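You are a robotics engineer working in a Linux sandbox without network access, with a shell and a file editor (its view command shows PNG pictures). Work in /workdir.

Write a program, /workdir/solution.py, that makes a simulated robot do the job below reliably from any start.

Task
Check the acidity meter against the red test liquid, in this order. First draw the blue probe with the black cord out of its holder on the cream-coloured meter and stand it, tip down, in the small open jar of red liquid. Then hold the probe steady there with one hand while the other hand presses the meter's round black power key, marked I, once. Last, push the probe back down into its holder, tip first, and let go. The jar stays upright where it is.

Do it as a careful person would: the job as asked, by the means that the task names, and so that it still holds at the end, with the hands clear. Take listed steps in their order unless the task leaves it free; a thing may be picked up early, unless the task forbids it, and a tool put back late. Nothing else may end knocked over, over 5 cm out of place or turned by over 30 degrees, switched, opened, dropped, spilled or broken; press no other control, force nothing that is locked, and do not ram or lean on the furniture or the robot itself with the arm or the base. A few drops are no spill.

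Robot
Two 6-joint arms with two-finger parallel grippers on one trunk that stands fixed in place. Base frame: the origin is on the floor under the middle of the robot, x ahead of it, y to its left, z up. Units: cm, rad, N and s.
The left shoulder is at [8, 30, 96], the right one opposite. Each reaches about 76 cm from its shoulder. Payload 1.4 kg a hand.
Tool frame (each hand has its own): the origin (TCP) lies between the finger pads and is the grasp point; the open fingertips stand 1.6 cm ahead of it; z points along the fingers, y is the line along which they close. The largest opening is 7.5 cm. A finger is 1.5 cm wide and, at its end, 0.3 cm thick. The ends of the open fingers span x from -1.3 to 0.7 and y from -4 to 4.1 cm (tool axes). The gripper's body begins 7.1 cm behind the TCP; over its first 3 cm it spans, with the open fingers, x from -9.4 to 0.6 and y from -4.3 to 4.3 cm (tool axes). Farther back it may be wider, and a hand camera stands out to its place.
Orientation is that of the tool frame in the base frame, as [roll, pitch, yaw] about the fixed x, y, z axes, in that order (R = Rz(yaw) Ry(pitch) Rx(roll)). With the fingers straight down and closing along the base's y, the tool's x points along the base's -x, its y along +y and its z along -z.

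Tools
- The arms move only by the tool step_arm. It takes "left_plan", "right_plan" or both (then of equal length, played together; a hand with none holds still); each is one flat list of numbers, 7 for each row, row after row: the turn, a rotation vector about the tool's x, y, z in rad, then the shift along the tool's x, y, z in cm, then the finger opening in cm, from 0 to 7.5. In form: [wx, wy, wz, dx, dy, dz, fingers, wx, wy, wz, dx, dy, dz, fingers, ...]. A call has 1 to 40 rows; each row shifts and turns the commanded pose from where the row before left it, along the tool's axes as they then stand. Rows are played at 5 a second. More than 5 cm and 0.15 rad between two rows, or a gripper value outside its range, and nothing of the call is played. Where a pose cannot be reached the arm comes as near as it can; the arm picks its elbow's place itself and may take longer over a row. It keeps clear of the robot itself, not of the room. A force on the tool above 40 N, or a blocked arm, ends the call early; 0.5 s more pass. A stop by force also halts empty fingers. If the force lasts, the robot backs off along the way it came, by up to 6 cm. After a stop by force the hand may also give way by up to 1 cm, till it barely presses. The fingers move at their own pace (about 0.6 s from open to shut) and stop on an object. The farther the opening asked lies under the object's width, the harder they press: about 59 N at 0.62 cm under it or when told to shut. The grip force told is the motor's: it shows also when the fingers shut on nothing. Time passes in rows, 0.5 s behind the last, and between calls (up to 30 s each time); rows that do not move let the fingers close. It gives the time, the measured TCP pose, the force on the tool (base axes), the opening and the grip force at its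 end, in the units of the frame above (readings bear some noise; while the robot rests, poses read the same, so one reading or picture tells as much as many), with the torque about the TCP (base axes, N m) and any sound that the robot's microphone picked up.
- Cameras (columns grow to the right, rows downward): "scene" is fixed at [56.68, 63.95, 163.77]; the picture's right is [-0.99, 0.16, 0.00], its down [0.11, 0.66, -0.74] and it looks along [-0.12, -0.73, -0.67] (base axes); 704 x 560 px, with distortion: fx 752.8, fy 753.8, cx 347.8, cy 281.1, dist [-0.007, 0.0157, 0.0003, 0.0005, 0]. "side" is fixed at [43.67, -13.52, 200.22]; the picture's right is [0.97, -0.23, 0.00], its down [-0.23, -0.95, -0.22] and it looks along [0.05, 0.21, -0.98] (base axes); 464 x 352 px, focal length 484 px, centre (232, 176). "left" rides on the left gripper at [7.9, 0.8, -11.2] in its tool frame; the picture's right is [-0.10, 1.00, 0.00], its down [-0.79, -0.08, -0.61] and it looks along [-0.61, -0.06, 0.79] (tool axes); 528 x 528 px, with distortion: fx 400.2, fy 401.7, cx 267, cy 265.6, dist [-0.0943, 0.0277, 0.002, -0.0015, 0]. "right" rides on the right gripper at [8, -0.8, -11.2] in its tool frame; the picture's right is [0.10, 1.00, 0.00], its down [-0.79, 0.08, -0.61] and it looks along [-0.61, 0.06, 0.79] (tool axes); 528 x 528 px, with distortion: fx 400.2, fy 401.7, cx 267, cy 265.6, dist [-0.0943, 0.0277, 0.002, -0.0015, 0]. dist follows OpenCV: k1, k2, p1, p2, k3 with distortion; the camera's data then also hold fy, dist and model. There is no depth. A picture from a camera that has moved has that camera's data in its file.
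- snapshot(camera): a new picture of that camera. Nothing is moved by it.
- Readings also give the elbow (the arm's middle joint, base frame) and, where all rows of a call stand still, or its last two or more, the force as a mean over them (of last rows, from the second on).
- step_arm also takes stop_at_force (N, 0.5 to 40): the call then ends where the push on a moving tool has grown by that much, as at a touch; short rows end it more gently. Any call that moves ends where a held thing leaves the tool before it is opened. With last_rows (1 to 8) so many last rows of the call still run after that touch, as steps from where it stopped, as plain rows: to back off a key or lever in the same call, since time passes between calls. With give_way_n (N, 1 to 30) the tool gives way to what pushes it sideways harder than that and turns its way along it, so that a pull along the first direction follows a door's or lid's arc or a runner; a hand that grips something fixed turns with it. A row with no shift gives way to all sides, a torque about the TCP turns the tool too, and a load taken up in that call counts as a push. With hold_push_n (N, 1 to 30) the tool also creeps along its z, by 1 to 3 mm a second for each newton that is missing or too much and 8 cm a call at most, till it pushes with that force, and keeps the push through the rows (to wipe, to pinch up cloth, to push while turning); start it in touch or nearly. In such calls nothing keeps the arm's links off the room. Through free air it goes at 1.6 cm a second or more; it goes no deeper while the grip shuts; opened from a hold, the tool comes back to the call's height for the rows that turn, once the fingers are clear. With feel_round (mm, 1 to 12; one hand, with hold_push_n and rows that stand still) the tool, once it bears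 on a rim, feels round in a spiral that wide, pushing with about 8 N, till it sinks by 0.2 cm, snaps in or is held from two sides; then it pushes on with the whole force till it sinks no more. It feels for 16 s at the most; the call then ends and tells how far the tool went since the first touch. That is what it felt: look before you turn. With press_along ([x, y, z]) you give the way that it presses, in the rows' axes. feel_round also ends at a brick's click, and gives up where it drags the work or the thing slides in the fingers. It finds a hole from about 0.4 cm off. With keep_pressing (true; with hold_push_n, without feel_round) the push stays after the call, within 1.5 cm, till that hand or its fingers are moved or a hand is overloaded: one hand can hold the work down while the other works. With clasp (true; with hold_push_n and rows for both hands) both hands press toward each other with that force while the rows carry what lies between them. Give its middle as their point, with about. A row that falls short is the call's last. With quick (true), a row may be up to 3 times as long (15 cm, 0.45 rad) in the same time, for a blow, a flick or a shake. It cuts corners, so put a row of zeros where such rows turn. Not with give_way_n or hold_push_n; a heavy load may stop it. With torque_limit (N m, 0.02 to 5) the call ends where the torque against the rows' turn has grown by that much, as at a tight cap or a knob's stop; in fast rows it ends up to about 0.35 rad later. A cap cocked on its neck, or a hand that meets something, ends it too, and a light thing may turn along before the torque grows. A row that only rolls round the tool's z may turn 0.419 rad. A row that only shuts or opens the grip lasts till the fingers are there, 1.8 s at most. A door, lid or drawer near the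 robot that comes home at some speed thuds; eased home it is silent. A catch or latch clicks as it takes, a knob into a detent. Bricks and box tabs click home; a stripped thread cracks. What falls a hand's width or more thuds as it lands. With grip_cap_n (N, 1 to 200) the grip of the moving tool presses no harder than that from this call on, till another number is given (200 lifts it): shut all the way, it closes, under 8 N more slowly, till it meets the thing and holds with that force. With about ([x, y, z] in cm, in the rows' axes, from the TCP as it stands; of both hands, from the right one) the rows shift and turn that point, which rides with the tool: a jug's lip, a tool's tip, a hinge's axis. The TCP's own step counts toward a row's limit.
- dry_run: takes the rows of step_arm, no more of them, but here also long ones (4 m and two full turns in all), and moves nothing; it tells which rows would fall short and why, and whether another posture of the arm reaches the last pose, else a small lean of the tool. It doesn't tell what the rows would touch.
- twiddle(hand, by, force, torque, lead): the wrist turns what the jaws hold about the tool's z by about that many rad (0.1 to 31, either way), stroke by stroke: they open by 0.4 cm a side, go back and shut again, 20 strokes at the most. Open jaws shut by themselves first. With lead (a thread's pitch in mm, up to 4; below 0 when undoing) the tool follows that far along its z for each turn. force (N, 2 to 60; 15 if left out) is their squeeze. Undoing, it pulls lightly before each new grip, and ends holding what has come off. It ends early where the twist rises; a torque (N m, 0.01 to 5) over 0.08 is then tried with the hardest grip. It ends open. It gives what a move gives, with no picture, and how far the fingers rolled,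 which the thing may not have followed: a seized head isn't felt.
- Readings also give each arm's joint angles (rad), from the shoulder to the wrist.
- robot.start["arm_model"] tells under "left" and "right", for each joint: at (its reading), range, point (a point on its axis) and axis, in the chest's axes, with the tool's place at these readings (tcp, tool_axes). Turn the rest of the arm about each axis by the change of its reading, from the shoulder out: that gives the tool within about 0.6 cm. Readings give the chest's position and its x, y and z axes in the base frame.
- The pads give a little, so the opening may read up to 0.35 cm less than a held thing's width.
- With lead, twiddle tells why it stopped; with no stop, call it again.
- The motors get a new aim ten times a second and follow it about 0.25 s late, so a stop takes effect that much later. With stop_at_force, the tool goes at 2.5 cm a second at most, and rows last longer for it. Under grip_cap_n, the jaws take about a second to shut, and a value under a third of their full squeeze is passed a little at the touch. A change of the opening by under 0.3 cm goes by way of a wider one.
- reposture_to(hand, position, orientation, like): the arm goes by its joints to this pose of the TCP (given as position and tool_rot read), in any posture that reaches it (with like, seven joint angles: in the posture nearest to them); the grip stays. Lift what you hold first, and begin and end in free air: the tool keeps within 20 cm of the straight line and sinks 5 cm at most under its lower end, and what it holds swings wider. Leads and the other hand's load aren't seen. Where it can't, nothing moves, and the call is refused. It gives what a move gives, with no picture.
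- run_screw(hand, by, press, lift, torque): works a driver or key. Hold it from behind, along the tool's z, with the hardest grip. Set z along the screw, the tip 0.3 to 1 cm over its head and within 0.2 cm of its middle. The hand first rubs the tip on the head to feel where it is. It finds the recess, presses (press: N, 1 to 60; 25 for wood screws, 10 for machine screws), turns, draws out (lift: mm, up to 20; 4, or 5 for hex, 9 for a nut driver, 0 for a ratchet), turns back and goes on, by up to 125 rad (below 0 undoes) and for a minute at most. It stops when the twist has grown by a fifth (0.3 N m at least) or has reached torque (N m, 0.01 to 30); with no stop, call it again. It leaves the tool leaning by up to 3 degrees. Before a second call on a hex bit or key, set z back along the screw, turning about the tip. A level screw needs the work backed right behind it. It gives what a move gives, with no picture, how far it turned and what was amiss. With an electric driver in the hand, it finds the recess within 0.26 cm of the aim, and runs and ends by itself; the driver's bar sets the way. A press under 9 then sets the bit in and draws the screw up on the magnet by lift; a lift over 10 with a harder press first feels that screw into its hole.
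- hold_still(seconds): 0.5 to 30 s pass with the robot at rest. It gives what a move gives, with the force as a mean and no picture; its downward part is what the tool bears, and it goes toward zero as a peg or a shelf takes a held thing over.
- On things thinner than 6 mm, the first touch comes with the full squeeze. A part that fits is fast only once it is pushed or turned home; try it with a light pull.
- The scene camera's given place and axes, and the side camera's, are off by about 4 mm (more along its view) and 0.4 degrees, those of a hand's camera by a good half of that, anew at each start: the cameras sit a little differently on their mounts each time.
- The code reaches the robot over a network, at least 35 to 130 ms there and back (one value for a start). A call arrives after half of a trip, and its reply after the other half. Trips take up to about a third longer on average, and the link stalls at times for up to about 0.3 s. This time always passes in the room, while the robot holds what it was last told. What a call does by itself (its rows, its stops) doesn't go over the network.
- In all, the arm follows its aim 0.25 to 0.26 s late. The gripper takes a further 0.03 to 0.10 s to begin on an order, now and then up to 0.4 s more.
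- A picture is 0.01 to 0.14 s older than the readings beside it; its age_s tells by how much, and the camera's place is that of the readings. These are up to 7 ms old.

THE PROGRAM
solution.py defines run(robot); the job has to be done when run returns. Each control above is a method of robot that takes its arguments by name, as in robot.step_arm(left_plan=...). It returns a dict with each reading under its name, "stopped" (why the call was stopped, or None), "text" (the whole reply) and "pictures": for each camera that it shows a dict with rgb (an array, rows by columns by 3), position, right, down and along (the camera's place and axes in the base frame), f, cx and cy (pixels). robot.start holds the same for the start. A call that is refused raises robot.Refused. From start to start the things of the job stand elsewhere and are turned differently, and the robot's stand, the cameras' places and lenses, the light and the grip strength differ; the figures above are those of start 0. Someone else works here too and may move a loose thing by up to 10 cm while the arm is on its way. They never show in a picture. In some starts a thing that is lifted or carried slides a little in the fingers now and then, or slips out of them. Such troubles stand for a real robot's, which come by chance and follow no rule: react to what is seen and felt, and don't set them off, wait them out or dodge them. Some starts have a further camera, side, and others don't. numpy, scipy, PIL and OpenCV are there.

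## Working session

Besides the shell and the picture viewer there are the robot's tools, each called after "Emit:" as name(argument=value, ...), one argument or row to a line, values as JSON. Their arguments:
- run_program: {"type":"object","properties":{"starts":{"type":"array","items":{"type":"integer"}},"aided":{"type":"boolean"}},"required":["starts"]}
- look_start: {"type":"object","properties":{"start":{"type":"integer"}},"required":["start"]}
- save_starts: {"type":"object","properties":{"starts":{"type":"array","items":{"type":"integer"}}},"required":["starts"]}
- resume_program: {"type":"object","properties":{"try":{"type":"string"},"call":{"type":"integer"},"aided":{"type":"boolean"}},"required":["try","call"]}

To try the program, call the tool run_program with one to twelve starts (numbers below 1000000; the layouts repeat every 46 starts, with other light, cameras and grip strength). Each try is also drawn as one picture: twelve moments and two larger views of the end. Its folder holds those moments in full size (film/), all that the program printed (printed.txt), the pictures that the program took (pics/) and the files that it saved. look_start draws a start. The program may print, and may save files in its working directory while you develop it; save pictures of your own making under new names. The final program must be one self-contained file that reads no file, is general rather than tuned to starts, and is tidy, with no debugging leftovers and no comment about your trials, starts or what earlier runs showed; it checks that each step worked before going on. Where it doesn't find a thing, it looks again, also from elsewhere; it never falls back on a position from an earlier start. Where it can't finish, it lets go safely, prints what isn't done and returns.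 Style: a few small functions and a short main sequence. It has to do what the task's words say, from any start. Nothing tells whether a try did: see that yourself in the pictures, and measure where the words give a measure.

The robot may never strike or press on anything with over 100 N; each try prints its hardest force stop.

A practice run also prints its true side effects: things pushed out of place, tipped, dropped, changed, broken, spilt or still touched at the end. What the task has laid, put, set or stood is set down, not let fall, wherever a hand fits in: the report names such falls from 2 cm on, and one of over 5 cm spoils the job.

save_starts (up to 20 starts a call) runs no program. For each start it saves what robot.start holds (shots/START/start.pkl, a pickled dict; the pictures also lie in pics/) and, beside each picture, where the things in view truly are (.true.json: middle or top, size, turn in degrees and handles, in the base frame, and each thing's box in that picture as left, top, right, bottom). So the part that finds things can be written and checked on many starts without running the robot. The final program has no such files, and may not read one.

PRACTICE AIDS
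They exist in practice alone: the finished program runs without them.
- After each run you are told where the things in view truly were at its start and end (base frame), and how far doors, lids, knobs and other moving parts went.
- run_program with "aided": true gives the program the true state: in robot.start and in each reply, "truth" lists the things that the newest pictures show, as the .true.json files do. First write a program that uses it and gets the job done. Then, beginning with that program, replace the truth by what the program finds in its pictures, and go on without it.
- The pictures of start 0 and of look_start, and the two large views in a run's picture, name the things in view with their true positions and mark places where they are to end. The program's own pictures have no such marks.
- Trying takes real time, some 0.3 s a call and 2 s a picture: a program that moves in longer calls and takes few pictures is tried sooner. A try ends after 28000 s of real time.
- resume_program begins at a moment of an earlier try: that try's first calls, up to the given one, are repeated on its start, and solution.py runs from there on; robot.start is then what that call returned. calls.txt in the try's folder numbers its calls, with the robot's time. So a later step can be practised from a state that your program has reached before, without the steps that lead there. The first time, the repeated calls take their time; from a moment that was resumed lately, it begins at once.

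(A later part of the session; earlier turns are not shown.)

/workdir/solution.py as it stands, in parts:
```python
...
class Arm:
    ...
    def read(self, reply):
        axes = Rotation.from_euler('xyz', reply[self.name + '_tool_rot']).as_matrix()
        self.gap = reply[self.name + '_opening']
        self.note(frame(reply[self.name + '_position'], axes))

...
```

```bash
cd /workdir && cmp solution.py bak/tidy14.py && wc -l solution.py && python -c "import ast;ast.parse(open('solution.py').read())" && sed -n 1,140p solution.py
```

```text
1135 solution.py
"""Check the acidity meter: probe into the red liquid, power key, probe back into its holder.

Lengths are in cm and poses are 4x4 matrices in the base frame. The meter's frame has its origin
on the bench under the holder, x towards the meter's back and z up. The probe's frame has its
origin at the tip and z towards the cord.
"""
import re
from collections import namedtuple
from contextlib import suppress
from itertools import product

import cv2
import numpy as np
from scipy.optimize import least_squares
from scipy.spatial.distance import cdist
from scipy.spatial.transform import Rotation

X, Y, Z = np.eye(3)
BENCH = 90.0
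RANDOM = np.random.default_rng(0)


class Trouble(Exception):
    """A step did not work."""


# ---------------------------------------------------------------- geometry

def unit(v):
    return v / np.maximum(np.linalg.norm(v, axis=-1, keepdims=True), 1e-9)


def frame(place=(0, 0, 0), axes=np.eye(3)):
    place = np.asarray(place, float)
    pose = np.zeros(np.broadcast_shapes(place.shape[:-1], axes.shape[:-2]) + (4, 4))
    pose[..., :3, :3], pose[..., :3, 3], pose[..., 3, 3] = axes, place, 1
    return pose


def turn(vector):
    return frame(axes=Rotation.from_rotvec(vector).as_matrix())


def about(axis, angle):
    """Rotation about a coordinate axis, for any array of angles."""
    k, angle = np.cross(np.eye(3), axis), np.asarray(angle)[..., None, None]
    return frame(axes=np.eye(3) + np.sin(angle) * k + (1 - np.cos(angle)) * (k @ k))


def nudge(x, pivot=(0, 0, 0)):
    """Shift x[:3] and rotation vector x[3:6] about a pivot."""
    return frame(x[..., :3] + pivot) @ turn(x[..., 3:6]) @ frame(np.negative(pivot))


def offset(pose, goal):
    """The nudge that takes a pose to a goal."""
    step = np.linalg.inv(pose) @ goal
    return np.r_[step[:3, 3], Rotation.from_matrix(step[:3, :3]).as_rotvec()]


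def apply(pose, points):
    points = np.asarray(points, float)
    moved = points @ np.swapaxes(pose[..., :3, :3], -1, -2)
    return moved + (pose[..., :3, 3] if points.ndim == 1 else pose[..., None, :3, 3])


def ring(radius, count=24):
    angle = np.arange(count) * 2 * np.pi / count
    return radius * (np.outer(np.cos(angle), X) + np.outer(np.sin(angle), Y))


def search(cost, spread, count, rounds):
    """The offset within +-spread of least cost, found by sampling ever closer to the best ones."""
    tries = RANDOM.uniform(-1, 1, (count, len(spread)))
    tries[0] = 0
    for k in range(rounds):
        costs = np.concatenate([cost(part * spread) for part in np.array_split(tries, len(tries) // 500 + 1)])
        best = tries[np.argsort(costs)[:15]]
        size = np.where(RANDOM.random((300, len(spread))) < 0.15, 0.5, 0.25 * 0.6 ** k)  # a few leap far
        tries = np.vstack([best, np.clip(np.repeat(best, 20, axis=0) + RANDOM.normal(0, size), -1, 1)])
    return best[0] * spread


# ---------------------------------------------------------------- shapes of the things

FACE = frame((-4.03, -5.1, 3.45)) @ about(Y, -0.376)  # on the power key, z out of the sloped face
CASE = np.array([(x, y, z) for y in (-2.14, -13.09)
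                 for x, z in ((-6.91, 0.7), (-6.91, 2.15), (4.96, 6.84), (6.79, 6.84), (6.79, 0.7))])
DISPLAY = apply(FACE, [(x, y, 0.03) for x in (2.96, 6.53) for y in (1.48, -6.48)])
KEYS = [apply(FACE, ring(0.8, 14) + y * Y) for y in (0, -5)]
LIQUID = np.vstack([ring(1.9) + z * Z for z in (0.3, 3.8)])
DISC = np.vstack([ring(2.6) + z * Z for z in (0.0, 1.4)])
FINGER = np.array([[(-3.2, 3.82, -1.7), (-1.25, 3.71, 0.6), (-0.2, 3.79, 1.7)],
                   [(0.75, 3.88, 1.7), (0.75, 4.31, -0.9), (0.75, 4.64, -2.0)]])  # edges of an open finger
SHAFT, COLLAR, GRIP = 0.565, 11.0, 12.6  # radius, and heights of the black cap's edge and of the grip on it
HOLDER_FLOOR, HOLDER_RIM, JAR_FLOOR, JAR_RIM = 0.95, 8.1, 0.4, 7.5


def border(line, eye, inside, sign=1):
    """Points along a line of a body's silhouette, with outward normals (inward if sign is -1)."""
    edges = []
    for a, b in zip(line, line[1:]):
        normal, count = unit(np.cross(b - a, a - eye)), int(np.linalg.norm(b - a) / 0.7) + 1
        normal *= sign * np.sign(normal @ (a - inside))
        edges += [(a + (b - a) * (k + 0.5) / count, normal) for k in range(count)]
    return edges


def outline(corners, eye, sign=1):
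    middle = corners.mean(0)
    along = unit(middle - eye)
    across = unit(np.cross(Z, along))
    flat = (corners - eye) @ np.c_[across, np.cross(along, across)] / ((corners - eye) @ along)[:, None]
    hull = cv2.convexHull(flat.astype('f4') * 1000, returnPoints=False).ravel()
    return border(corners[np.r_[hull, hull[0]]], eye, middle, sign)


def finger_edges(eye):
    return sum((border(line, eye, finger.mean((0, 1)), -1)
                for finger in (FINGER, FINGER * (1, -1, 1)) for line in finger), [])


def meter_edges(eye):
    return outline(CASE, eye) + sum((outline(part, eye, -1) for part in [DISPLAY] + KEYS), [])


def probe_edges(eye):
    """The shaft's sides, the cap's lower edge and, last, the round tip."""
    side, angles = unit(np.cross(Z, eye)), np.linspace(-0.7, 0.7, 4)
    front, down = np.cross(side, Z), unit(np.cross(side, eye - SHAFT * Z))
    edges = [(h * Z + s * SHAFT * side, s * unit(np.cross(Z, eye - s * SHAFT * side)))
             for h in np.linspace(0.9, 10.6, 20) for s in (-1, 1)]
    edges += [(COLLAR * Z + 0.65 * (np.cos(a) * front + 0.6 * np.sin(a) * side), Z) for a in angles]
    return edges + [(SHAFT * (Z + normal), normal) for normal in (np.cos(a) * down + np.sin(a) * side for a in angles)]


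# A shape is first sought by the contrast in a tone across a breadth, at its edges up to the `last` one (the probe's
# tip turns red when wet). It is then fitted to steps of at least a given size in a fine tone.
Shape = namedtuple('Shape', 'edges tone breadth last fine_tone least')
METER = Shape(meter_edges, 'light', 0.35, None, 'light', 4)
```

Emit:
run_program(
  starts=[1268,1270,1272,1273,1274,1275,1278,1279,1280,1281,1285,1286],
)

```text
start 1268: the program ran to its end; ended at 335 s after 197 calls; force stops 0; side effects: none; picture: runs/040_start1268/film.png
truly, at the start (base frame, cm): meter probe middle [73.5, -2.4, 98.5], turned -90.0 degrees; red buffer jar middle [57.1, 15.3, 93.7], turned 65.0 degrees; meter power key middle [69.5, -7.5, 93.4], slid to -0.0 (shut 0.0, open 0.2); probe holder top [73.5, -2.4, 90.9], turned -90.0 degrees; red screw cap middle [47.0, 19.0, 90.7], turned -90.0 degrees; yellow buffer jar middle [52.0, 40.0, 93.7], turned -90.0 degrees; yellow screw cap middle [52.0, 40.0, 97.1], turned -90.0 degrees; sample jar middle [50.0, 50.0, 93.7], turned -90.0 degrees; white screw cap middle [50.0, 50.0, 97.1], turned -90.0 degrees; current knob middle [64.1, -33.0, 93.6], turned to 0.0 degrees (shut 0.0, open 270.0); thumb nut middle [64.5, 30.0, 93.3], turned -90.0 degrees; output key middle [65.0, -27.4, 93.6], slid to -0.0 (shut 0.0, open 0.2); thumb nut middle [64.5, 22.0, 93.3], turned -90.0 degrees; supply power switch middle [64.8, -23.8, 93.5], turned to -12.0 degrees (shut -12.0, open 12.0); counter zero key middle [65.0, -34.2, 98.3], slid to -0.0 (shut 0.0, open 0.2); stained titanium electrode middle [66.6, 26.0, 92.2], turned -90.0 degrees
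truly, at the end (base frame, cm): meter probe middle [73.4, -2.5, 98.5], turned -87.0 degrees; red buffer jar middle [57.1, 15.3, 93.7], turned 65.0 degrees; meter power key middle [69.5, -7.4, 93.4], slid to -0.0 (shut 0.0, open 0.2); probe holder top [73.4, -2.3, 90.9], turned -90.0 degrees; tube clamp lever middle [42.4, -58.5, 101.0], turned to -0.0 degrees (shut 0.0, open 70.0); pump inlet tube middle [41.5, -57.2, 93.3]; white screw cap middle [50.0, 50.0, 97.1], turned -90.0 degrees; yellow screw cap middle [52.0, 40.0, 97.1], turned -90.0 degrees; tube connector middle [39.7, -57.9, 90.7], turned -52.0 degrees; pump track shoe middle [43.4, -64.5, 99.5], slid to -0.0 (shut 0.0, open 0.6); sample jar middle [50.0, 50.0, 93.7], turned -90.0 degrees; yellow buffer jar middle [52.0, 40.0, 93.7], turned -90.0 degrees; green test lead middle [58.6, -46.7, 109.5]; pump rotor middle [43.7, -64.4, 96.2], turned to 0.0 degrees (shut 0.0, open 360.0); flow cell middle [45.1, -69.7, 114.3], turned -90.0 degrees; pump speed knob middle [48.8, -66.6, 104.1], turned to 135.0 degrees (shut 0.0, open 270.0)
truly, parts that move: meter power key slides from 0 (shut) to 2 (open) mm: -0 at the start, -0 to 0.7 on the way, -0 at the end; current knob turns from 0 (shut) to 270 (open) degrees: 0 at the start, 0 to 0 on the way, 0 at the end; output key slides from 0 (shut) to 2 (open) mm: -0 at the start, -0 to -0 on the way, -0 at the end; supply power switch turns from -12 (shut) to 12 (open) degrees: -12 at the start, -12 to -12 on the way, -12 at the end; counter zero key slides from 0 (shut) to 2 (open) mm: -0 at the start, -0 to -0 on the way, -0 at the end; calibration key slides from 0 (shut) to 2 (open) mm: -0 at the start, -0 to -0 on the way, -0 at the end; dial turns from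 0 (shut) to 355 (open) degrees: 0 at the start, 0 to 0 on the way, -0 at the end; tube clamp lever turns from 0 (shut) to 70 (open) degrees: -0 at the start, -0 to -0 on the way, -0 at the end

start 1270: the program ran to its end; ended at 274 s after 154 calls; force stops 0; side effects: none; picture: runs/040_start1270/film.png
truly, at the start (base frame, cm): meter probe middle [68.5, 7.6, 98.5], turned -90.0 degrees; red buffer jar middle [45.0, 0.3, 93.7], turned -24.0 degrees; meter power key middle [64.5, 2.5, 93.4], slid to -0.0 (shut 0.0, open 0.2); probe holder top [68.5, 7.6, 90.9], turned -90.0 degrees; tube clamp lever middle [37.4, -48.5, 101.0], turned to -0.0 degrees (shut 0.0, open 70.0); pump inlet tube middle [36.5, -47.2, 93.3]; tube connector middle [34.7, -47.9, 90.7], turned -52.0 degrees; red screw cap middle [42.0, 29.0, 90.7], turned -90.0 degrees; pump track shoe middle [38.4, -54.5, 99.5], slid to -0.0 (shut 0.0, open 0.6); pump direction switch middle [41.3, -49.5, 103.9], turned to 0.0 degrees (shut -25.0, open 25.0); pump rotor middle [38.7, -54.4, 96.2], turned to 0.0 degrees (shut 0.0, open 360.0); feed tube middle [32.4, -62.0, 94.7]; cell feed line middle [39.4, -61.7, 102.2]; pump speed knob middle [43.8, -56.6, 104.1], turned to 135.0 degrees (shut 0.0, open 270.0); flow cell middle [40.1, -59.7, 114.3], turned -90.0 degrees; peristaltic pump middle [46.4, -52.0, 98.2], turned -73.0 degrees
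truly, at the end (base frame, cm): meter probe middle [68.3, 7.8, 98.5], turned -92.0 degrees; red buffer jar middle [45.0, 0.3, 93.7], turned -24.0 degrees; meter power key middle [64.6, 2.7, 93.4], slid to -0.0 (shut 0.0, open 0.2); probe holder top [68.6, 7.8, 90.9], turned -90.0 degrees; tube clamp lever middle [37.4, -48.5, 101.0], turned to -0.0 degrees (shut 0.0, open 70.0); pump direction switch middle [41.3, -49.5, 103.9], turned to 0.0 degrees (shut -25.0, open 25.0); green crocodile clip middle [43.8, -55.4, 118.7], turned -90.0 degrees; pump track shoe middle [38.4, -54.5, 99.5], slid to -0.0 (shut 0.0, open 0.6); flow cell middle [40.1, -59.7, 114.3], turned -90.0 degrees; pump inlet tube middle [36.5, -47.2, 93.3]; tube connector middle [34.7, -47.9, 90.7], turned -52.0 degrees; pump rotor middle [38.7, -54.4, 96.2], turned to 0.0 degrees (shut 0.0, open 360.0); pump speed knob middle [43.8, -56.6, 104.1], turned to 135.0 degrees (shut 0.0, open 270.0); cell feed line middle [39.4, -61.7, 102.2]; green test lead middle [53.6, -36.7, 109.5]; yellow screw cap middle [47.0, 50.0, 97.1], turned -90.0 degrees
truly, parts that move: meter power key slides from 0 (shut) to 2 (open) mm: -0 at the start, -0 to 0.7 on the way, -0 at the end; tube clamp lever turns from 0 (shut) to 70 (open) degrees: -0 at the start, -0 to -0 on the way, -0 at the end; pump track shoe slides from 0 (shut) to 6 (open) mm: -0 at the start, -0 to -0 on the way, -0 at the end; pump direction switch turns from -25 (shut) to 25 (open) degrees: 0 at the start, 0 to 0 on the way, 0 at the end; pump rotor turns from 0 (shut) to 360 (open) degrees: 0 at the start, 0 to 0 on the way, 0 at the end; pump speed knob turns from 0 (shut) to 270 (open) degrees: 135 at the start, 135 to 135 on the way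, 135 at the end; calibration key slides from 0 (shut) to 2 (open) mm: -0 at the start, -0 to -0 on the way, -0 at the end; supply power switch turns from -12 (shut) to 12 (open) degrees: -12 at the start, -12 to -12 on the way, -12 at the end

start 1272: the program ran to its end; ended at 290 s after 171 calls; force stops 0; side effects: none; picture: runs/040_start1272/film.png
truly, at the start (base frame, cm): meter probe middle [68.5, -12.4, 98.5], turned -90.0 degrees; red buffer jar middle [49.5, 4.2, 93.7], turned 26.0 degrees; meter power key middle [64.5, -17.5, 93.4], slid to -0.0 (shut 0.0, open 0.2); probe holder top [68.5, -12.4, 90.9], turned -90.0 degrees; yellow screw cap middle [47.0, 30.0, 97.1], turned -90.0 degrees; white screw cap middle [45.0, 40.0, 97.1], turned -90.0 degrees; yellow buffer jar middle [47.0, 30.0, 93.7], turned -90.0 degrees; sample jar middle [45.0, 40.0, 93.7], turned -90.0 degrees; red screw cap middle [42.0, 9.0, 90.7], turned -90.0 degrees; thumb nut middle [59.5, 20.0, 93.3], turned -90.0 degrees; green test lead middle [53.6, -56.7, 109.5]; bench scale tare button middle [61.1, 37.6, 91.9], slid to -0.0 (shut 0.0, open 0.2); peristaltic pump middle [46.4, -72.0, 98.2], turned -73.0 degrees; thumb nut middle [59.5, 12.0, 93.3], turned -90.0 degrees; salt-crusted titanium electrode middle [62.7, 28.8, 90.0], turned -98.0 degrees; tube fitting middle [63.5, 21.0, 91.2], turned -90.0 degrees
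truly, at the end (base frame, cm): meter probe middle [68.6, -12.4, 98.5], turned -90.0 degrees; red buffer jar middle [49.5, 4.2, 93.7], turned 26.0 degrees; meter power key middle [64.5, -17.5, 93.4], slid to -0.0 (shut 0.0, open 0.2); probe holder top [68.5, -12.3, 90.9], turned -89.0 degrees; white screw cap middle [45.0, 40.0, 97.1], turned -90.0 degrees; sample jar middle [45.0, 40.0, 93.7], turned -90.0 degrees; yellow screw cap middle [47.0, 30.0, 97.1], turned -90.0 degrees; yellow buffer jar middle [47.0, 30.0, 93.7], turned -90.0 degrees; green test lead middle [53.6, -56.7, 109.5]; tube clamp lever middle [37.4, -68.5, 101.0], turned to -0.0 degrees (shut 0.0, open 70.0); pump direction switch middle [41.3, -69.5, 103.9], turned to 0.0 degrees (shut -25.0, open 25.0); pump inlet tube middle [36.5, -67.2, 93.3]; tube connector middle [34.7, -67.9, 90.7], turned -52.0 degrees; counter zero key middle [60.0, -44.2, 98.3], slid to -0.0 (shut 0.0, open 0.2); green banana plug middle [62.7, -40.2, 102.5], turned -90.0 degrees; green crocodile clip middle [43.8, -75.4, 118.7], turned -90.0 degrees
truly, parts that move: meter power key slides from 0 (shut) to 2 (open) mm: -0 at the start, -0 to 0.6 on the way, -0 at the end; bench scale tare button slides from 0 (shut) to 2 (open) mm: -0 at the start, -0 to -0 on the way, -0 at the end; counter zero key slides from 0 (shut) to 2 (open) mm: -0 at the start, -0 to -0 on the way, -0 at the end; current knob turns from 0 (shut) to 270 (open) degrees: 0 at the start, 0 to 0 on the way, 0 at the end; output key slides from 0 (shut) to 2 (open) mm: -0 at the start, -0 to -0 on the way, -0 at the end; supply power switch turns from -12 (shut) to 12 (open) degrees: -12 at the start, -12 to -12 on the way, -12 at the end; calibration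 key slides from 0 (shut) to 2 (open) mm: -0 at the start, -0 to -0 on the way, -0 at the end; dial turns from 0 (shut) to 355 (open) degrees: 0 at the start, 0 to 0 on the way, 0 at the end

start 1273: the program ran to its end; ended at 263 s after 155 calls; force stops 0; side effects: none; picture: runs/040_start1273/film.png
truly, at the start (base frame, cm): meter probe middle [68.5, -12.4, 98.5], turned -90.0 degrees; red buffer jar middle [55.5, 4.3, 93.7], turned -48.0 degrees; meter power key middle [64.5, -17.5, 93.4], slid to -0.0 (shut 0.0, open 0.2); probe holder top [68.5, -12.4, 90.9], turned -90.0 degrees; yellow screw cap middle [47.0, 30.0, 97.1], turned -90.0 degrees; white screw cap middle [45.0, 40.0, 97.1], turned -90.0 degrees; yellow buffer jar middle [47.0, 30.0, 93.7], turned -90.0 degrees; sample jar middle [45.0, 40.0, 93.7], turned -90.0 degrees; red screw cap middle [42.0, 9.0, 90.7], turned -90.0 degrees; green test lead middle [53.6, -56.7, 109.5]; thumb nut middle [59.5, 20.0, 93.3], turned -90.0 degrees; bench scale tare button middle [61.1, 37.6, 91.9], slid to -0.0 (shut 0.0, open 0.2); peristaltic pump middle [46.4, -72.0, 98.2], turned -73.0 degrees; thumb nut middle [59.5, 12.0, 93.3], turned -90.0 degrees; salt-crusted titanium electrode middle [62.7, 28.8, 90.0], turned -98.0 degrees; tube fitting middle [63.5, 21.0, 91.2], turned -90.0 degrees
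truly, at the end (base frame, cm): meter probe middle [68.5, -12.5, 98.5], turned -90.0 degrees; red buffer jar middle [55.5, 4.3, 93.7], turned -48.0 degrees; meter power key middle [64.5, -17.5, 93.4], slid to -0.0 (shut 0.0, open 0.2); probe holder top [68.4, -12.3, 90.9], turned -89.0 degrees; white screw cap middle [45.0, 40.0, 97.1], turned -90.0 degrees; sample jar middle [45.0, 40.0, 93.7], turned -90.0 degrees; yellow screw cap middle [47.0, 30.0, 97.1], turned -90.0 degrees; yellow buffer jar middle [47.0, 30.0, 93.7], turned -90.0 degrees; green test lead middle [53.6, -56.7, 109.5]; tube clamp lever middle [37.4, -68.5, 101.0], turned to -0.0 degrees (shut 0.0, open 70.0); pump direction switch middle [41.3, -69.5, 103.9], turned to 0.0 degrees (shut -25.0, open 25.0); pump inlet tube middle [36.5, -67.2, 93.3]; tube connector middle [34.7, -67.9, 90.7], turned -52.0 degrees; counter zero key middle [60.0, -44.2, 98.3], slid to -0.0 (shut 0.0, open 0.2); green banana plug middle [62.7, -40.2, 102.5], turned -90.0 degrees; current knob middle [59.1, -43.0, 93.6], turned to 0.0 degrees (shut 0.0, open 270.0)
truly, parts that move: meter power key slides from 0 (shut) to 2 (open) mm: -0 at the start, -0 to 0.6 on the way, -0 at the end; bench scale tare button slides from 0 (shut) to 2 (open) mm: -0 at the start, -0 to -0 on the way, -0 at the end; counter zero key slides from 0 (shut) to 2 (open) mm: -0 at the start, -0 to -0 on the way, -0 at the end; current knob turns from 0 (shut) to 270 (open) degrees: 0 at the start, 0 to 0 on the way, 0 at the end; output key slides from 0 (shut) to 2 (open) mm: -0 at the start, -0 to -0 on the way, -0 at the end; supply power switch turns from -12 (shut) to 12 (open) degrees: -12 at the start, -12 to -12 on the way, -12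 at the end; calibration key slides from 0 (shut) to 2 (open) mm: -0 at the start, -0 to -0 on the way, -0 at the end; dial turns from 0 (shut) to 355 (open) degrees: 0 at the start, 0 to 0 on the way, 0 at the end

start 1274: the program ran to its end; ended at 289 s after 165 calls; force stops 0; side effects: none; picture: runs/040_start1274/film.png
truly, at the start (base frame, cm): meter probe middle [68.5, 7.6, 98.5], turned -90.0 degrees; red buffer jar middle [43.9, 11.0, 93.7], turned 6.0 degrees; meter power key middle [64.5, 2.5, 93.4], slid to -0.0 (shut 0.0, open 0.2); probe holder top [68.5, 7.6, 90.9], turned -90.0 degrees; tube clamp lever middle [37.4, -48.5, 101.0], turned to -0.0 degrees (shut 0.0, open 70.0); pump inlet tube middle [36.5, -47.2, 93.3]; tube connector middle [34.7, -47.9, 90.7], turned -52.0 degrees; red screw cap middle [42.0, 29.0, 90.7], turned -90.0 degrees; pump track shoe middle [38.4, -54.5, 99.5], slid to -0.0 (shut 0.0, open 0.6); pump direction switch middle [41.3, -49.5, 103.9], turned to 0.0 degrees (shut -25.0, open 25.0); pump rotor middle [38.7, -54.4, 96.2], turned to 0.0 degrees (shut 0.0, open 360.0); feed tube middle [32.4, -62.0, 94.7]; cell feed line middle [39.4, -61.7, 102.2]; pump speed knob middle [43.8, -56.6, 104.1], turned to 135.0 degrees (shut 0.0, open 270.0); flow cell middle [40.1, -59.7, 114.3], turned -90.0 degrees; peristaltic pump middle [46.4, -52.0, 98.2], turned -73.0 degrees
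truly, at the end (base frame, cm): meter probe middle [68.2, 7.8, 98.5], turned -93.0 degrees; red buffer jar middle [43.9, 11.0, 93.7], turned 6.0 degrees; meter power key middle [64.5, 2.6, 93.4], slid to -0.0 (shut 0.0, open 0.2); probe holder top [68.5, 7.7, 90.9], turned -90.0 degrees; tube clamp lever middle [37.4, -48.5, 101.0], turned to -0.0 degrees (shut 0.0, open 70.0); pump direction switch middle [41.3, -49.5, 103.9], turned to 0.0 degrees (shut -25.0, open 25.0); pump track shoe middle [38.4, -54.5, 99.5], slid to -0.0 (shut 0.0, open 0.6); green crocodile clip middle [43.8, -55.4, 118.7], turned -90.0 degrees; pump inlet tube middle [36.5, -47.2, 93.3]; flow cell middle [40.1, -59.7, 114.3], turned -90.0 degrees; tube connector middle [34.7, -47.9, 90.7], turned -52.0 degrees; pump rotor middle [38.7, -54.4, 96.2], turned to 0.0 degrees (shut 0.0, open 360.0); pump speed knob middle [43.8, -56.6, 104.1], turned to 135.0 degrees (shut 0.0, open 270.0); cell feed line middle [39.4, -61.7, 102.2]; green test lead middle [53.6, -36.7, 109.5]; feed tube middle [32.4, -62.0, 94.7]
truly, parts that move: meter power key slides from 0 (shut) to 2 (open) mm: -0 at the start, -0 to 0.7 on the way, -0 at the end; tube clamp lever turns from 0 (shut) to 70 (open) degrees: -0 at the start, -0 to -0 on the way, -0 at the end; pump track shoe slides from 0 (shut) to 6 (open) mm: -0 at the start, -0 to -0 on the way, -0 at the end; pump direction switch turns from -25 (shut) to 25 (open) degrees: 0 at the start, 0 to 0 on the way, 0 at the end; pump rotor turns from 0 (shut) to 360 (open) degrees: 0 at the start, 0 to 0 on the way, 0 at the end; pump speed knob turns from 0 (shut) to 270 (open) degrees: 135 at the start, 135 to 135 on the way, 135 at the end; calibration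 key slides from 0 (shut) to 2 (open) mm: -0 at the start, -0 to -0 on the way, -0 at the end; supply power switch turns from -12 (shut) to 12 (open) degrees: -12 at the start, -12 to -12 on the way, -12 at the end

start 1275: the program ran to its end; ended at 291 s after 170 calls; force stops 0; side effects: none; picture: runs/040_start1275/film.png
truly, at the start (base frame, cm): meter probe middle [68.5, 2.6, 98.5], turned -90.0 degrees; red buffer jar middle [55.8, 15.3, 93.7], turned -105.0 degrees; meter power key middle [64.5, -2.5, 93.4], slid to -0.0 (shut 0.0, open 0.2); probe holder top [68.5, 2.6, 90.9], turned -90.0 degrees; tube clamp lever middle [37.4, -53.5, 101.0], turned to -0.0 degrees (shut 0.0, open 70.0); pump inlet tube middle [36.5, -52.2, 93.3]; red screw cap middle [42.0, 24.0, 90.7], turned -90.0 degrees; tube connector middle [34.7, -52.9, 90.7], turned -52.0 degrees; yellow screw cap middle [47.0, 45.0, 97.1], turned -90.0 degrees; feed tube middle [32.4, -67.0, 94.7]; yellow buffer jar middle [47.0, 45.0, 93.7], turned -90.0 degrees; pump speed knob middle [43.8, -61.6, 104.1], turned to 135.0 degrees (shut 0.0, open 270.0); peristaltic pump middle [46.4, -57.0, 98.2], turned -73.0 degrees; flow cell middle [40.1, -64.7, 114.3], turned -90.0 degrees; green crocodile clip middle [43.8, -60.4, 118.7], turned -90.0 degrees; white screw cap middle [45.0, 55.0, 97.1], turned -90.0 degrees
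truly, at the end (base frame, cm): meter probe middle [68.5, 2.5, 98.5], turned -92.0 degrees; red buffer jar middle [55.8, 15.3, 93.7], turned -105.0 degrees; meter power key middle [64.5, -2.4, 93.4], slid to -0.0 (shut 0.0, open 0.2); probe holder top [68.5, 2.7, 90.9], turned -90.0 degrees; tube clamp lever middle [37.4, -53.5, 101.0], turned to -0.0 degrees (shut 0.0, open 70.0); pump inlet tube middle [36.5, -52.2, 93.3]; green crocodile clip middle [43.8, -60.4, 118.7], turned -90.0 degrees; pump track shoe middle [38.4, -59.5, 99.5], slid to -0.0 (shut 0.0, open 0.6); yellow screw cap middle [47.0, 45.0, 97.1], turned -90.0 degrees; tube connector middle [34.7, -52.9, 90.7], turned -52.0 degrees; green test lead middle [53.6, -41.7, 109.5]; flow cell middle [40.1, -64.7, 114.3], turned -90.0 degrees; pump rotor middle [38.7, -59.4, 96.2], turned to 0.0 degrees (shut 0.0, open 360.0); white screw cap middle [45.0, 55.0, 97.1], turned -90.0 degrees; pump speed knob middle [43.8, -61.6, 104.1], turned to 135.0 degrees (shut 0.0, open 270.0); yellow buffer jar middle [47.0, 45.0, 93.7], turned -90.0 degrees
truly, parts that move: meter power key slides from 0 (shut) to 2 (open) mm: -0 at the start, -0 to 0.8 on the way, -0 at the end; tube clamp lever turns from 0 (shut) to 70 (open) degrees: -0 at the start, -0 to -0 on the way, -0 at the end; pump speed knob turns from 0 (shut) to 270 (open) degrees: 135 at the start, 135 to 135 on the way, 135 at the end; calibration key slides from 0 (shut) to 2 (open) mm: -0 at the start, -0 to -0 on the way, -0 at the end; dial turns from 0 (shut) to 355 (open) degrees: 0 at the start, 0 to 0 on the way, 0 at the end; supply power switch turns from -12 (shut) to 12 (open) degrees: -12 at the start, -12 to -12 on the way, -12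 at the end; output key slides from 0 (shut) to 2 (open) mm: -0 at the start, -0 to -0 on the way, -0 at the end; current knob turns from 0 (shut) to 270 (open) degrees: 0 at the start, 0 to 0 on the way, 0 at the end

start 1278: the program ran to its end; ended at 267 s after 156 calls; force stops 0; side effects: none; picture: runs/040_start1278/film.png
truly, at the start (base frame, cm): meter probe middle [68.5, -2.4, 98.5], turned -90.0 degrees; red buffer jar middle [42.8, 10.4, 93.7], turned -94.0 degrees; meter power key middle [64.5, -7.5, 93.4], slid to -0.0 (shut 0.0, open 0.2); probe holder top [68.5, -2.4, 90.9], turned -90.0 degrees; tube clamp lever middle [37.4, -58.5, 101.0], turned to -0.0 degrees (shut 0.0, open 70.0); red screw cap middle [42.0, 19.0, 90.7], turned -90.0 degrees; yellow screw cap middle [47.0, 40.0, 97.1], turned -90.0 degrees; tube connector middle [34.7, -57.9, 90.7], turned -52.0 degrees; yellow buffer jar middle [47.0, 40.0, 93.7], turned -90.0 degrees; pump track shoe middle [38.4, -64.5, 99.5], slid to -0.0 (shut 0.0, open 0.6); pump rotor middle [38.7, -64.4, 96.2], turned to 0.0 degrees (shut 0.0, open 360.0); white screw cap middle [45.0, 50.0, 97.1], turned -90.0 degrees; sample jar middle [45.0, 50.0, 93.7], turned -90.0 degrees; feed tube middle [32.4, -72.0, 94.7]; pump speed knob middle [43.8, -66.6, 104.1], turned to 135.0 degrees (shut 0.0, open 270.0); peristaltic pump middle [46.4, -62.0, 98.2], turned -73.0 degrees
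truly, at the end (base frame, cm): meter probe middle [68.5, -2.4, 98.5], turned -89.0 degrees; red buffer jar middle [42.8, 10.4, 93.7], turned -94.0 degrees; meter power key middle [64.5, -7.5, 93.4], slid to -0.0 (shut 0.0, open 0.2); probe holder top [68.5, -2.3, 90.9], turned -90.0 degrees; tube clamp lever middle [37.4, -58.5, 101.0], turned to -0.0 degrees (shut 0.0, open 70.0); pump direction switch middle [41.3, -59.5, 103.9], turned to 0.0 degrees (shut -25.0, open 25.0); white screw cap middle [45.0, 50.0, 97.1], turned -90.0 degrees; pump inlet tube middle [36.5, -57.2, 93.3]; yellow screw cap middle [47.0, 40.0, 97.1], turned -90.0 degrees; green test lead middle [53.6, -46.7, 109.5]; tube connector middle [34.7, -57.9, 90.7], turned -52.0 degrees; pump track shoe middle [38.4, -64.5, 99.5], slid to -0.0 (shut 0.0, open 0.6); sample jar middle [45.0, 50.0, 93.7], turned -90.0 degrees; yellow buffer jar middle [47.0, 40.0, 93.7], turned -90.0 degrees; pump rotor middle [38.7, -64.4, 96.2], turned to 0.0 degrees (shut 0.0, open 360.0); flow cell middle [40.1, -69.7, 114.3], turned -90.0 degrees
truly, parts that move: meter power key slides from 0 (shut) to 2 (open) mm: -0 at the start, -0 to 0.7 on the way, -0 at the end; tube clamp lever turns from 0 (shut) to 70 (open) degrees: -0 at the start, -0 to -0 on the way, -0 at the end; pump track shoe slides from 0 (shut) to 6 (open) mm: -0 at the start, -0 to -0 on the way, -0 at the end; pump rotor turns from 0 (shut) to 360 (open) degrees: 0 at the start, 0 to 0 on the way, 0 at the end; pump speed knob turns from 0 (shut) to 270 (open) degrees: 135 at the start, 135 to 135 on the way, 135 at the end; calibration key slides from 0 (shut) to 2 (open) mm: -0 at the start, -0 to -0 on the way, -0 at the end; dial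 turns from 0 (shut) to 355 (open) degrees: 0 at the start, 0 to 0 on the way, -0 at the end; supply power switch turns from -12 (shut) to 12 (open) degrees: -12 at the start, -12 to -12 on the way, -12 at the end

start 1279: the program ran to its end; ended at 327 s after 192 calls; force stops 0; side effects: none; picture: runs/040_start1279/film.png
truly, at the start (base frame, cm): meter probe middle [68.5, -2.4, 98.5], turned -90.0 degrees; red buffer jar middle [45.7, 3.1, 93.7], turned -31.0 degrees; meter power key middle [64.5, -7.5, 93.4], slid to -0.0 (shut 0.0, open 0.2); probe holder top [68.5, -2.4, 90.9], turned -90.0 degrees; yellow screw cap middle [47.0, 40.0, 97.1], turned -90.0 degrees; red screw cap middle [42.0, 19.0, 90.7], turned -90.0 degrees; tube connector middle [34.7, -57.9, 90.7], turned -52.0 degrees; yellow buffer jar middle [47.0, 40.0, 93.7], turned -90.0 degrees; pump direction switch middle [41.3, -59.5, 103.9], turned to 0.0 degrees (shut -25.0, open 25.0); pump rotor middle [38.7, -64.4, 96.2], turned to 0.0 degrees (shut 0.0, open 360.0); white screw cap middle [45.0, 50.0, 97.1], turned -90.0 degrees; sample jar middle [45.0, 50.0, 93.7], turned -90.0 degrees; peristaltic pump middle [46.4, -62.0, 98.2], turned -73.0 degrees; feed tube middle [32.4, -72.0, 94.7]; green test lead middle [53.6, -46.7, 109.5]; thumb nut middle [59.5, 30.0, 93.3], turned -90.0 degrees
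truly, at the end (base frame, cm): meter probe middle [68.5, -2.4, 98.5], turned -93.0 degrees; red buffer jar middle [45.8, 3.0, 93.7], turned -31.0 degrees; meter power key middle [64.5, -7.4, 93.4], slid to -0.0 (shut 0.0, open 0.2); probe holder top [68.5, -2.3, 90.9], turned -90.0 degrees; tube clamp lever middle [37.4, -58.5, 101.0], turned to -0.0 degrees (shut 0.0, open 70.0); pump direction switch middle [41.3, -59.5, 103.9], turned to 0.0 degrees (shut -25.0, open 25.0); white screw cap middle [45.0, 50.0, 97.1], turned -90.0 degrees; yellow screw cap middle [47.0, 40.0, 97.1], turned -90.0 degrees; pump inlet tube middle [36.5, -57.2, 93.3]; green test lead middle [53.6, -46.7, 109.5]; tube connector middle [34.7, -57.9, 90.7], turned -52.0 degrees; sample jar middle [45.0, 50.0, 93.7], turned -90.0 degrees; yellow buffer jar middle [47.0, 40.0, 93.7], turned -90.0 degrees; pump track shoe middle [38.4, -64.5, 99.5], slid to -0.0 (shut 0.0, open 0.6); pump rotor middle [38.7, -64.4, 96.2], turned to 0.0 degrees (shut 0.0, open 360.0); flow cell middle [40.1, -69.7, 114.3], turned -90.0 degrees
truly, parts that move: meter power key slides from 0 (shut) to 2 (open) mm: -0 at the start, -0 to 0.6 on the way, -0 at the end; pump direction switch turns from -25 (shut) to 25 (open) degrees: 0 at the start, 0 to 0 on the way, 0 at the end; pump rotor turns from 0 (shut) to 360 (open) degrees: 0 at the start, 0 to 0 on the way, 0 at the end; current knob turns from 0 (shut) to 270 (open) degrees: 0 at the start, 0 to 0 on the way, 0 at the end; calibration key slides from 0 (shut) to 2 (open) mm: -0 at the start, -0 to -0 on the way, -0 at the end; dial turns from 0 (shut) to 355 (open) degrees: 0 at the start, 0 to 0 on the way, 0 at the end; supply power switch turns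 from -12 (shut) to 12 (open) degrees: -12 at the start, -12 to -12 on the way, -12 at the end; output key slides from 0 (shut) to 2 (open) mm: -0 at the start, -0 to -0 on the way, -0 at the end

start 1280: the program ran to its end; ended at 289 s after 169 calls; force stops 0; side effects: none; picture: runs/040_start1280/film.png
truly, at the start (base frame, cm): meter probe middle [68.5, 7.6, 98.5], turned -90.0 degrees; red buffer jar middle [48.0, 7.1, 93.7], turned 57.0 degrees; meter power key middle [64.5, 2.5, 93.4], slid to -0.0 (shut 0.0, open 0.2); probe holder top [68.5, 7.6, 90.9], turned -90.0 degrees; pump inlet tube middle [36.5, -47.2, 93.3]; tube connector middle [34.7, -47.9, 90.7], turned -52.0 degrees; red screw cap middle [42.0, 29.0, 90.7], turned -90.0 degrees; pump track shoe middle [38.4, -54.5, 99.5], slid to -0.0 (shut 0.0, open 0.6); pump direction switch middle [41.3, -49.5, 103.9], turned to 0.0 degrees (shut -25.0, open 25.0); pump rotor middle [38.7, -54.4, 96.2], turned to 0.0 degrees (shut 0.0, open 360.0); feed tube middle [32.4, -62.0, 94.7]; cell feed line middle [39.4, -61.7, 102.2]; pump speed knob middle [43.8, -56.6, 104.1], turned to 135.0 degrees (shut 0.0, open 270.0); flow cell middle [40.1, -59.7, 114.3], turned -90.0 degrees; peristaltic pump middle [46.4, -52.0, 98.2], turned -73.0 degrees; yellow screw cap middle [47.0, 50.0, 97.1], turned -90.0 degrees
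truly, at the end (base frame, cm): meter probe middle [68.3, 7.8, 98.5], turned -95.0 degrees; red buffer jar middle [48.0, 7.1, 93.7], turned 57.0 degrees; meter power key middle [64.5, 2.6, 93.4], slid to -0.0 (shut 0.0, open 0.2); probe holder top [68.5, 7.7, 90.9], turned -90.0 degrees; tube clamp lever middle [37.4, -48.5, 101.0], turned to -0.0 degrees (shut 0.0, open 70.0); pump direction switch middle [41.3, -49.5, 103.9], turned to 0.0 degrees (shut -25.0, open 25.0); green crocodile clip middle [43.8, -55.4, 118.7], turned -90.0 degrees; pump track shoe middle [38.4, -54.5, 99.5], slid to -0.0 (shut 0.0, open 0.6); pump inlet tube middle [36.5, -47.2, 93.3]; flow cell middle [40.1, -59.7, 114.3], turned -90.0 degrees; tube connector middle [34.7, -47.9, 90.7], turned -52.0 degrees; pump rotor middle [38.7, -54.4, 96.2], turned to 0.0 degrees (shut 0.0, open 360.0); pump speed knob middle [43.8, -56.6, 104.1], turned to 135.0 degrees (shut 0.0, open 270.0); cell feed line middle [39.4, -61.7, 102.2]; green test lead middle [53.6, -36.7, 109.5]; yellow screw cap middle [47.0, 50.0, 97.1], turned -90.0 degrees
truly, parts that move: meter power key slides from 0 (shut) to 2 (open) mm: -0 at the start, -0 to 0.8 on the way, -0 at the end; pump track shoe slides from 0 (shut) to 6 (open) mm: -0 at the start, -0 to -0 on the way, -0 at the end; pump direction switch turns from -25 (shut) to 25 (open) degrees: 0 at the start, 0 to 0 on the way, 0 at the end; pump rotor turns from 0 (shut) to 360 (open) degrees: 0 at the start, 0 to 0 on the way, 0 at the end; pump speed knob turns from 0 (shut) to 270 (open) degrees: 135 at the start, 135 to 135 on the way, 135 at the end; calibration key slides from 0 (shut) to 2 (open) mm: -0 at the start, -0 to -0 on the way, -0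 at the end; dial turns from 0 (shut) to 355 (open) degrees: 0 at the start, 0 to 0 on the way, -0 at the end; tube clamp lever turns from 0 (shut) to 70 (open) degrees: -0 at the start, -0 to -0 on the way, -0 at the end

start 1281: the program ran to its end; ended at 269 s after 157 calls; force stops 0; side effects: none; picture: runs/040_start1281/film.png
truly, at the start (base frame, cm): meter probe middle [68.5, -2.4, 98.5], turned -90.0 degrees; red buffer jar middle [47.3, 3.0, 93.7], turned -115.0 degrees; meter power key middle [64.5, -7.5, 93.4], slid to -0.0 (shut 0.0, open 0.2); probe holder top [68.5, -2.4, 90.9], turned -90.0 degrees; tube clamp lever middle [37.4, -58.5, 101.0], turned to -0.0 degrees (shut 0.0, open 70.0); pump inlet tube middle [36.5, -57.2, 93.3]; yellow screw cap middle [47.0, 40.0, 97.1], turned -90.0 degrees; red screw cap middle [42.0, 19.0, 90.7], turned -90.0 degrees; tube connector middle [34.7, -57.9, 90.7], turned -52.0 degrees; yellow buffer jar middle [47.0, 40.0, 93.7], turned -90.0 degrees; pump direction switch middle [41.3, -59.5, 103.9], turned to 0.0 degrees (shut -25.0, open 25.0); pump track shoe middle [38.4, -64.5, 99.5], slid to -0.0 (shut 0.0, open 0.6); pump rotor middle [38.7, -64.4, 96.2], turned to 0.0 degrees (shut 0.0, open 360.0); white screw cap middle [45.0, 50.0, 97.1], turned -90.0 degrees; sample jar middle [45.0, 50.0, 93.7], turned -90.0 degrees; feed tube middle [32.4, -72.0, 94.7]
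truly, at the end (base frame, cm): meter probe middle [68.6, -2.4, 98.5], turned -92.0 degrees; red buffer jar middle [47.3, 3.0, 93.7], turned -115.0 degrees; meter power key middle [64.5, -7.5, 93.4], slid to -0.0 (shut 0.0, open 0.2); probe holder top [68.5, -2.4, 90.9], turned -90.0 degrees; tube clamp lever middle [37.4, -58.5, 101.0], turned to -0.0 degrees (shut 0.0, open 70.0); pump direction switch middle [41.3, -59.5, 103.9], turned to 0.0 degrees (shut -25.0, open 25.0); yellow screw cap middle [47.0, 40.0, 97.1], turned -90.0 degrees; white screw cap middle [45.0, 50.0, 97.1], turned -90.0 degrees; pump inlet tube middle [36.5, -57.2, 93.3]; green test lead middle [53.6, -46.7, 109.5]; yellow buffer jar middle [47.0, 40.0, 93.7], turned -90.0 degrees; sample jar middle [45.0, 50.0, 93.7], turned -90.0 degrees; tube connector middle [34.7, -57.9, 90.7], turned -52.0 degrees; pump track shoe middle [38.4, -64.5, 99.5], slid to -0.0 (shut 0.0, open 0.6); pump rotor middle [38.7, -64.4, 96.2], turned to 0.0 degrees (shut 0.0, open 360.0); flow cell middle [40.1, -69.7, 114.3], turned -90.0 degrees
truly, parts that move: meter power key slides from 0 (shut) to 2 (open) mm: -0 at the start, -0 to 0.7 on the way, -0 at the end; tube clamp lever turns from 0 (shut) to 70 (open) degrees: -0 at the start, -0 to -0 on the way, -0 at the end; pump direction switch turns from -25 (shut) to 25 (open) degrees: 0 at the start, 0 to 0 on the way, 0 at the end; pump track shoe slides from 0 (shut) to 6 (open) mm: -0 at the start, -0 to -0 on the way, -0 at the end; pump rotor turns from 0 (shut) to 360 (open) degrees: 0 at the start, 0 to 0 on the way, 0 at the end; calibration key slides from 0 (shut) to 2 (open) mm: -0 at the start, -0 to -0 on the way, -0 at the end; dial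 turns from 0 (shut) to 355 (open) degrees: 0 at the start, 0 to 0 on the way, -0 at the end; supply power switch turns from -12 (shut) to 12 (open) degrees: -12 at the start, -12 to -12 on the way, -12 at the end

start 1285: the program ran to its end; ended at 273 s after 165 calls; force stops 0; side effects: none; picture: runs/040_start1285/film.png
truly, at the start (base frame, cm): meter probe middle [68.5, -12.4, 98.5], turned -90.0 degrees; red buffer jar middle [54.2, 4.8, 93.7], turned 172.0 degrees; meter power key middle [64.5, -17.5, 93.4], slid to -0.0 (shut 0.0, open 0.2); probe holder top [68.5, -12.4, 90.9], turned -90.0 degrees; yellow screw cap middle [47.0, 30.0, 97.1], turned -90.0 degrees; white screw cap middle [45.0, 40.0, 97.1], turned -90.0 degrees; yellow buffer jar middle [47.0, 30.0, 93.7], turned -90.0 degrees; sample jar middle [45.0, 40.0, 93.7], turned -90.0 degrees; tube clamp lever middle [37.4, -68.5, 101.0], turned to -0.0 degrees (shut 0.0, open 70.0); red screw cap middle [42.0, 9.0, 90.7], turned -90.0 degrees; green test lead middle [53.6, -56.7, 109.5]; thumb nut middle [59.5, 20.0, 93.3], turned -90.0 degrees; bench scale tare button middle [61.1, 37.6, 91.9], slid to -0.0 (shut 0.0, open 0.2); peristaltic pump middle [46.4, -72.0, 98.2], turned -73.0 degrees; thumb nut middle [59.5, 12.0, 93.3], turned -90.0 degrees; salt-crusted titanium electrode middle [62.7, 28.8, 90.0], turned -98.0 degrees
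truly, at the end (base frame, cm): meter probe middle [68.4, -12.4, 98.5], turned -85.0 degrees; red buffer jar middle [54.2, 4.8, 93.7], turned 172.0 degrees; meter power key middle [64.5, -17.5, 93.4], slid to -0.0 (shut 0.0, open 0.2); probe holder top [68.4, -12.4, 90.9], turned -90.0 degrees; white screw cap middle [45.0, 40.0, 97.1], turned -90.0 degrees; sample jar middle [45.0, 40.0, 93.7], turned -90.0 degrees; yellow screw cap middle [47.0, 30.0, 97.1], turned -90.0 degrees; yellow buffer jar middle [47.0, 30.0, 93.7], turned -90.0 degrees; green test lead middle [53.6, -56.7, 109.5]; tube clamp lever middle [37.4, -68.5, 101.0], turned to -0.0 degrees (shut 0.0, open 70.0); pump direction switch middle [41.3, -69.5, 103.9], turned to 0.0 degrees (shut -25.0, open 25.0); pump inlet tube middle [36.5, -67.2, 93.3]; tube connector middle [34.7, -67.9, 90.7], turned -52.0 degrees; counter zero key middle [60.0, -44.2, 98.3], slid to -0.0 (shut 0.0, open 0.2); green banana plug middle [62.7, -40.2, 102.5], turned -90.0 degrees; current knob middle [59.1, -43.0, 93.6], turned to 0.0 degrees (shut 0.0, open 270.0)
truly, parts that move: meter power key slides from 0 (shut) to 2 (open) mm: -0 at the start, -0 to 0.7 on the way, -0 at the end; tube clamp lever turns from 0 (shut) to 70 (open) degrees: -0 at the start, -0 to -0 on the way, -0 at the end; bench scale tare button slides from 0 (shut) to 2 (open) mm: -0 at the start, -0 to -0 on the way, -0 at the end; pump speed knob turns from 0 (shut) to 270 (open) degrees: 135 at the start, 135 to 135 on the way, 135 at the end; current knob turns from 0 (shut) to 270 (open) degrees: 0 at the start, 0 to 0 on the way, 0 at the end; supply power switch turns from -12 (shut) to 12 (open) degrees: -12 at the start, -12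 to -12 on the way, -12 at the end; calibration key slides from 0 (shut) to 2 (open) mm: -0 at the start, -0 to -0 on the way, -0 at the end; dial turns from 0 (shut) to 355 (open) degrees: 0 at the start, 0 to 0 on the way, -0 at the end

start 1286: the program ran to its end; ended at 278 s after 155 calls; force stops 0; side effects: none; picture: runs/040_start1286/film.png
truly, at the start (base frame, cm): meter probe middle [68.5, 7.6, 98.5], turned -90.0 degrees; red buffer jar middle [47.8, 7.3, 93.7], turned -81.0 degrees; meter power key middle [64.5, 2.5, 93.4], slid to -0.0 (shut 0.0, open 0.2); probe holder top [68.5, 7.6, 90.9], turned -90.0 degrees; tube clamp lever middle [37.4, -48.5, 101.0], turned to -0.0 degrees (shut 0.0, open 70.0); pump inlet tube middle [36.5, -47.2, 93.3]; tube connector middle [34.7, -47.9, 90.7], turned -52.0 degrees; red screw cap middle [42.0, 29.0, 90.7], turned -90.0 degrees; pump direction switch middle [41.3, -49.5, 103.9], turned to 0.0 degrees (shut -25.0, open 25.0); feed tube middle [32.4, -62.0, 94.7]; pump speed knob middle [43.8, -56.6, 104.1], turned to 135.0 degrees (shut 0.0, open 270.0); flow cell middle [40.1, -59.7, 114.3], turned -90.0 degrees; peristaltic pump middle [46.4, -52.0, 98.2], turned -73.0 degrees; yellow screw cap middle [47.0, 50.0, 97.1], turned -90.0 degrees; yellow buffer jar middle [47.0, 50.0, 93.7], turned -90.0 degrees; thumb nut middle [59.5, 32.0, 93.3], turned -90.0 degrees
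truly, at the end (base frame, cm): meter probe middle [68.4, 7.8, 98.5], turned -91.0 degrees; red buffer jar middle [47.8, 7.3, 93.7], turned -81.0 degrees; meter power key middle [64.5, 2.6, 93.4], slid to -0.0 (shut 0.0, open 0.2); probe holder top [68.5, 7.7, 90.9], turned -90.0 degrees; tube clamp lever middle [37.4, -48.5, 101.0], turned to -0.0 degrees (shut 0.0, open 70.0); pump direction switch middle [41.3, -49.5, 103.9], turned to 0.0 degrees (shut -25.0, open 25.0); pump track shoe middle [38.4, -54.5, 99.5], slid to -0.0 (shut 0.0, open 0.6); green crocodile clip middle [43.8, -55.4, 118.7], turned -90.0 degrees; pump inlet tube middle [36.5, -47.2, 93.3]; flow cell middle [40.1, -59.7, 114.3], turned -90.0 degrees; tube connector middle [34.7, -47.9, 90.7], turned -52.0 degrees; pump rotor middle [38.7, -54.4, 96.2], turned to 0.0 degrees (shut 0.0, open 360.0); pump speed knob middle [43.8, -56.6, 104.1], turned to 135.0 degrees (shut 0.0, open 270.0); cell feed line middle [39.4, -61.7, 102.2]; green test lead middle [53.6, -36.7, 109.5]; feed tube middle [32.4, -62.0, 94.7]
truly, parts that move: meter power key slides from 0 (shut) to 2 (open) mm: -0 at the start, -0 to 0.7 on the way, -0 at the end; tube clamp lever turns from 0 (shut) to 70 (open) degrees: -0 at the start, -0 to -0 on the way, -0 at the end; pump direction switch turns from -25 (shut) to 25 (open) degrees: 0 at the start, 0 to 0 on the way, 0 at the end; pump speed knob turns from 0 (shut) to 270 (open) degrees: 135 at the start, 135 to 135 on the way, 135 at the end; calibration key slides from 0 (shut) to 2 (open) mm: -0 at the start, -0 to -0 on the way, -0 at the end; supply power switch turns from -12 (shut) to 12 (open) degrees: -12 at the start, -12 to -12 on the way, -12 at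 the end; dial turns from 0 (shut) to 355 (open) degrees: 0 at the start, 0 to 0 on the way, 0 at the end; output key slides from 0 (shut) to 2 (open) mm: -0 at the start, -0 to -0 on the way, -0 at the end
```

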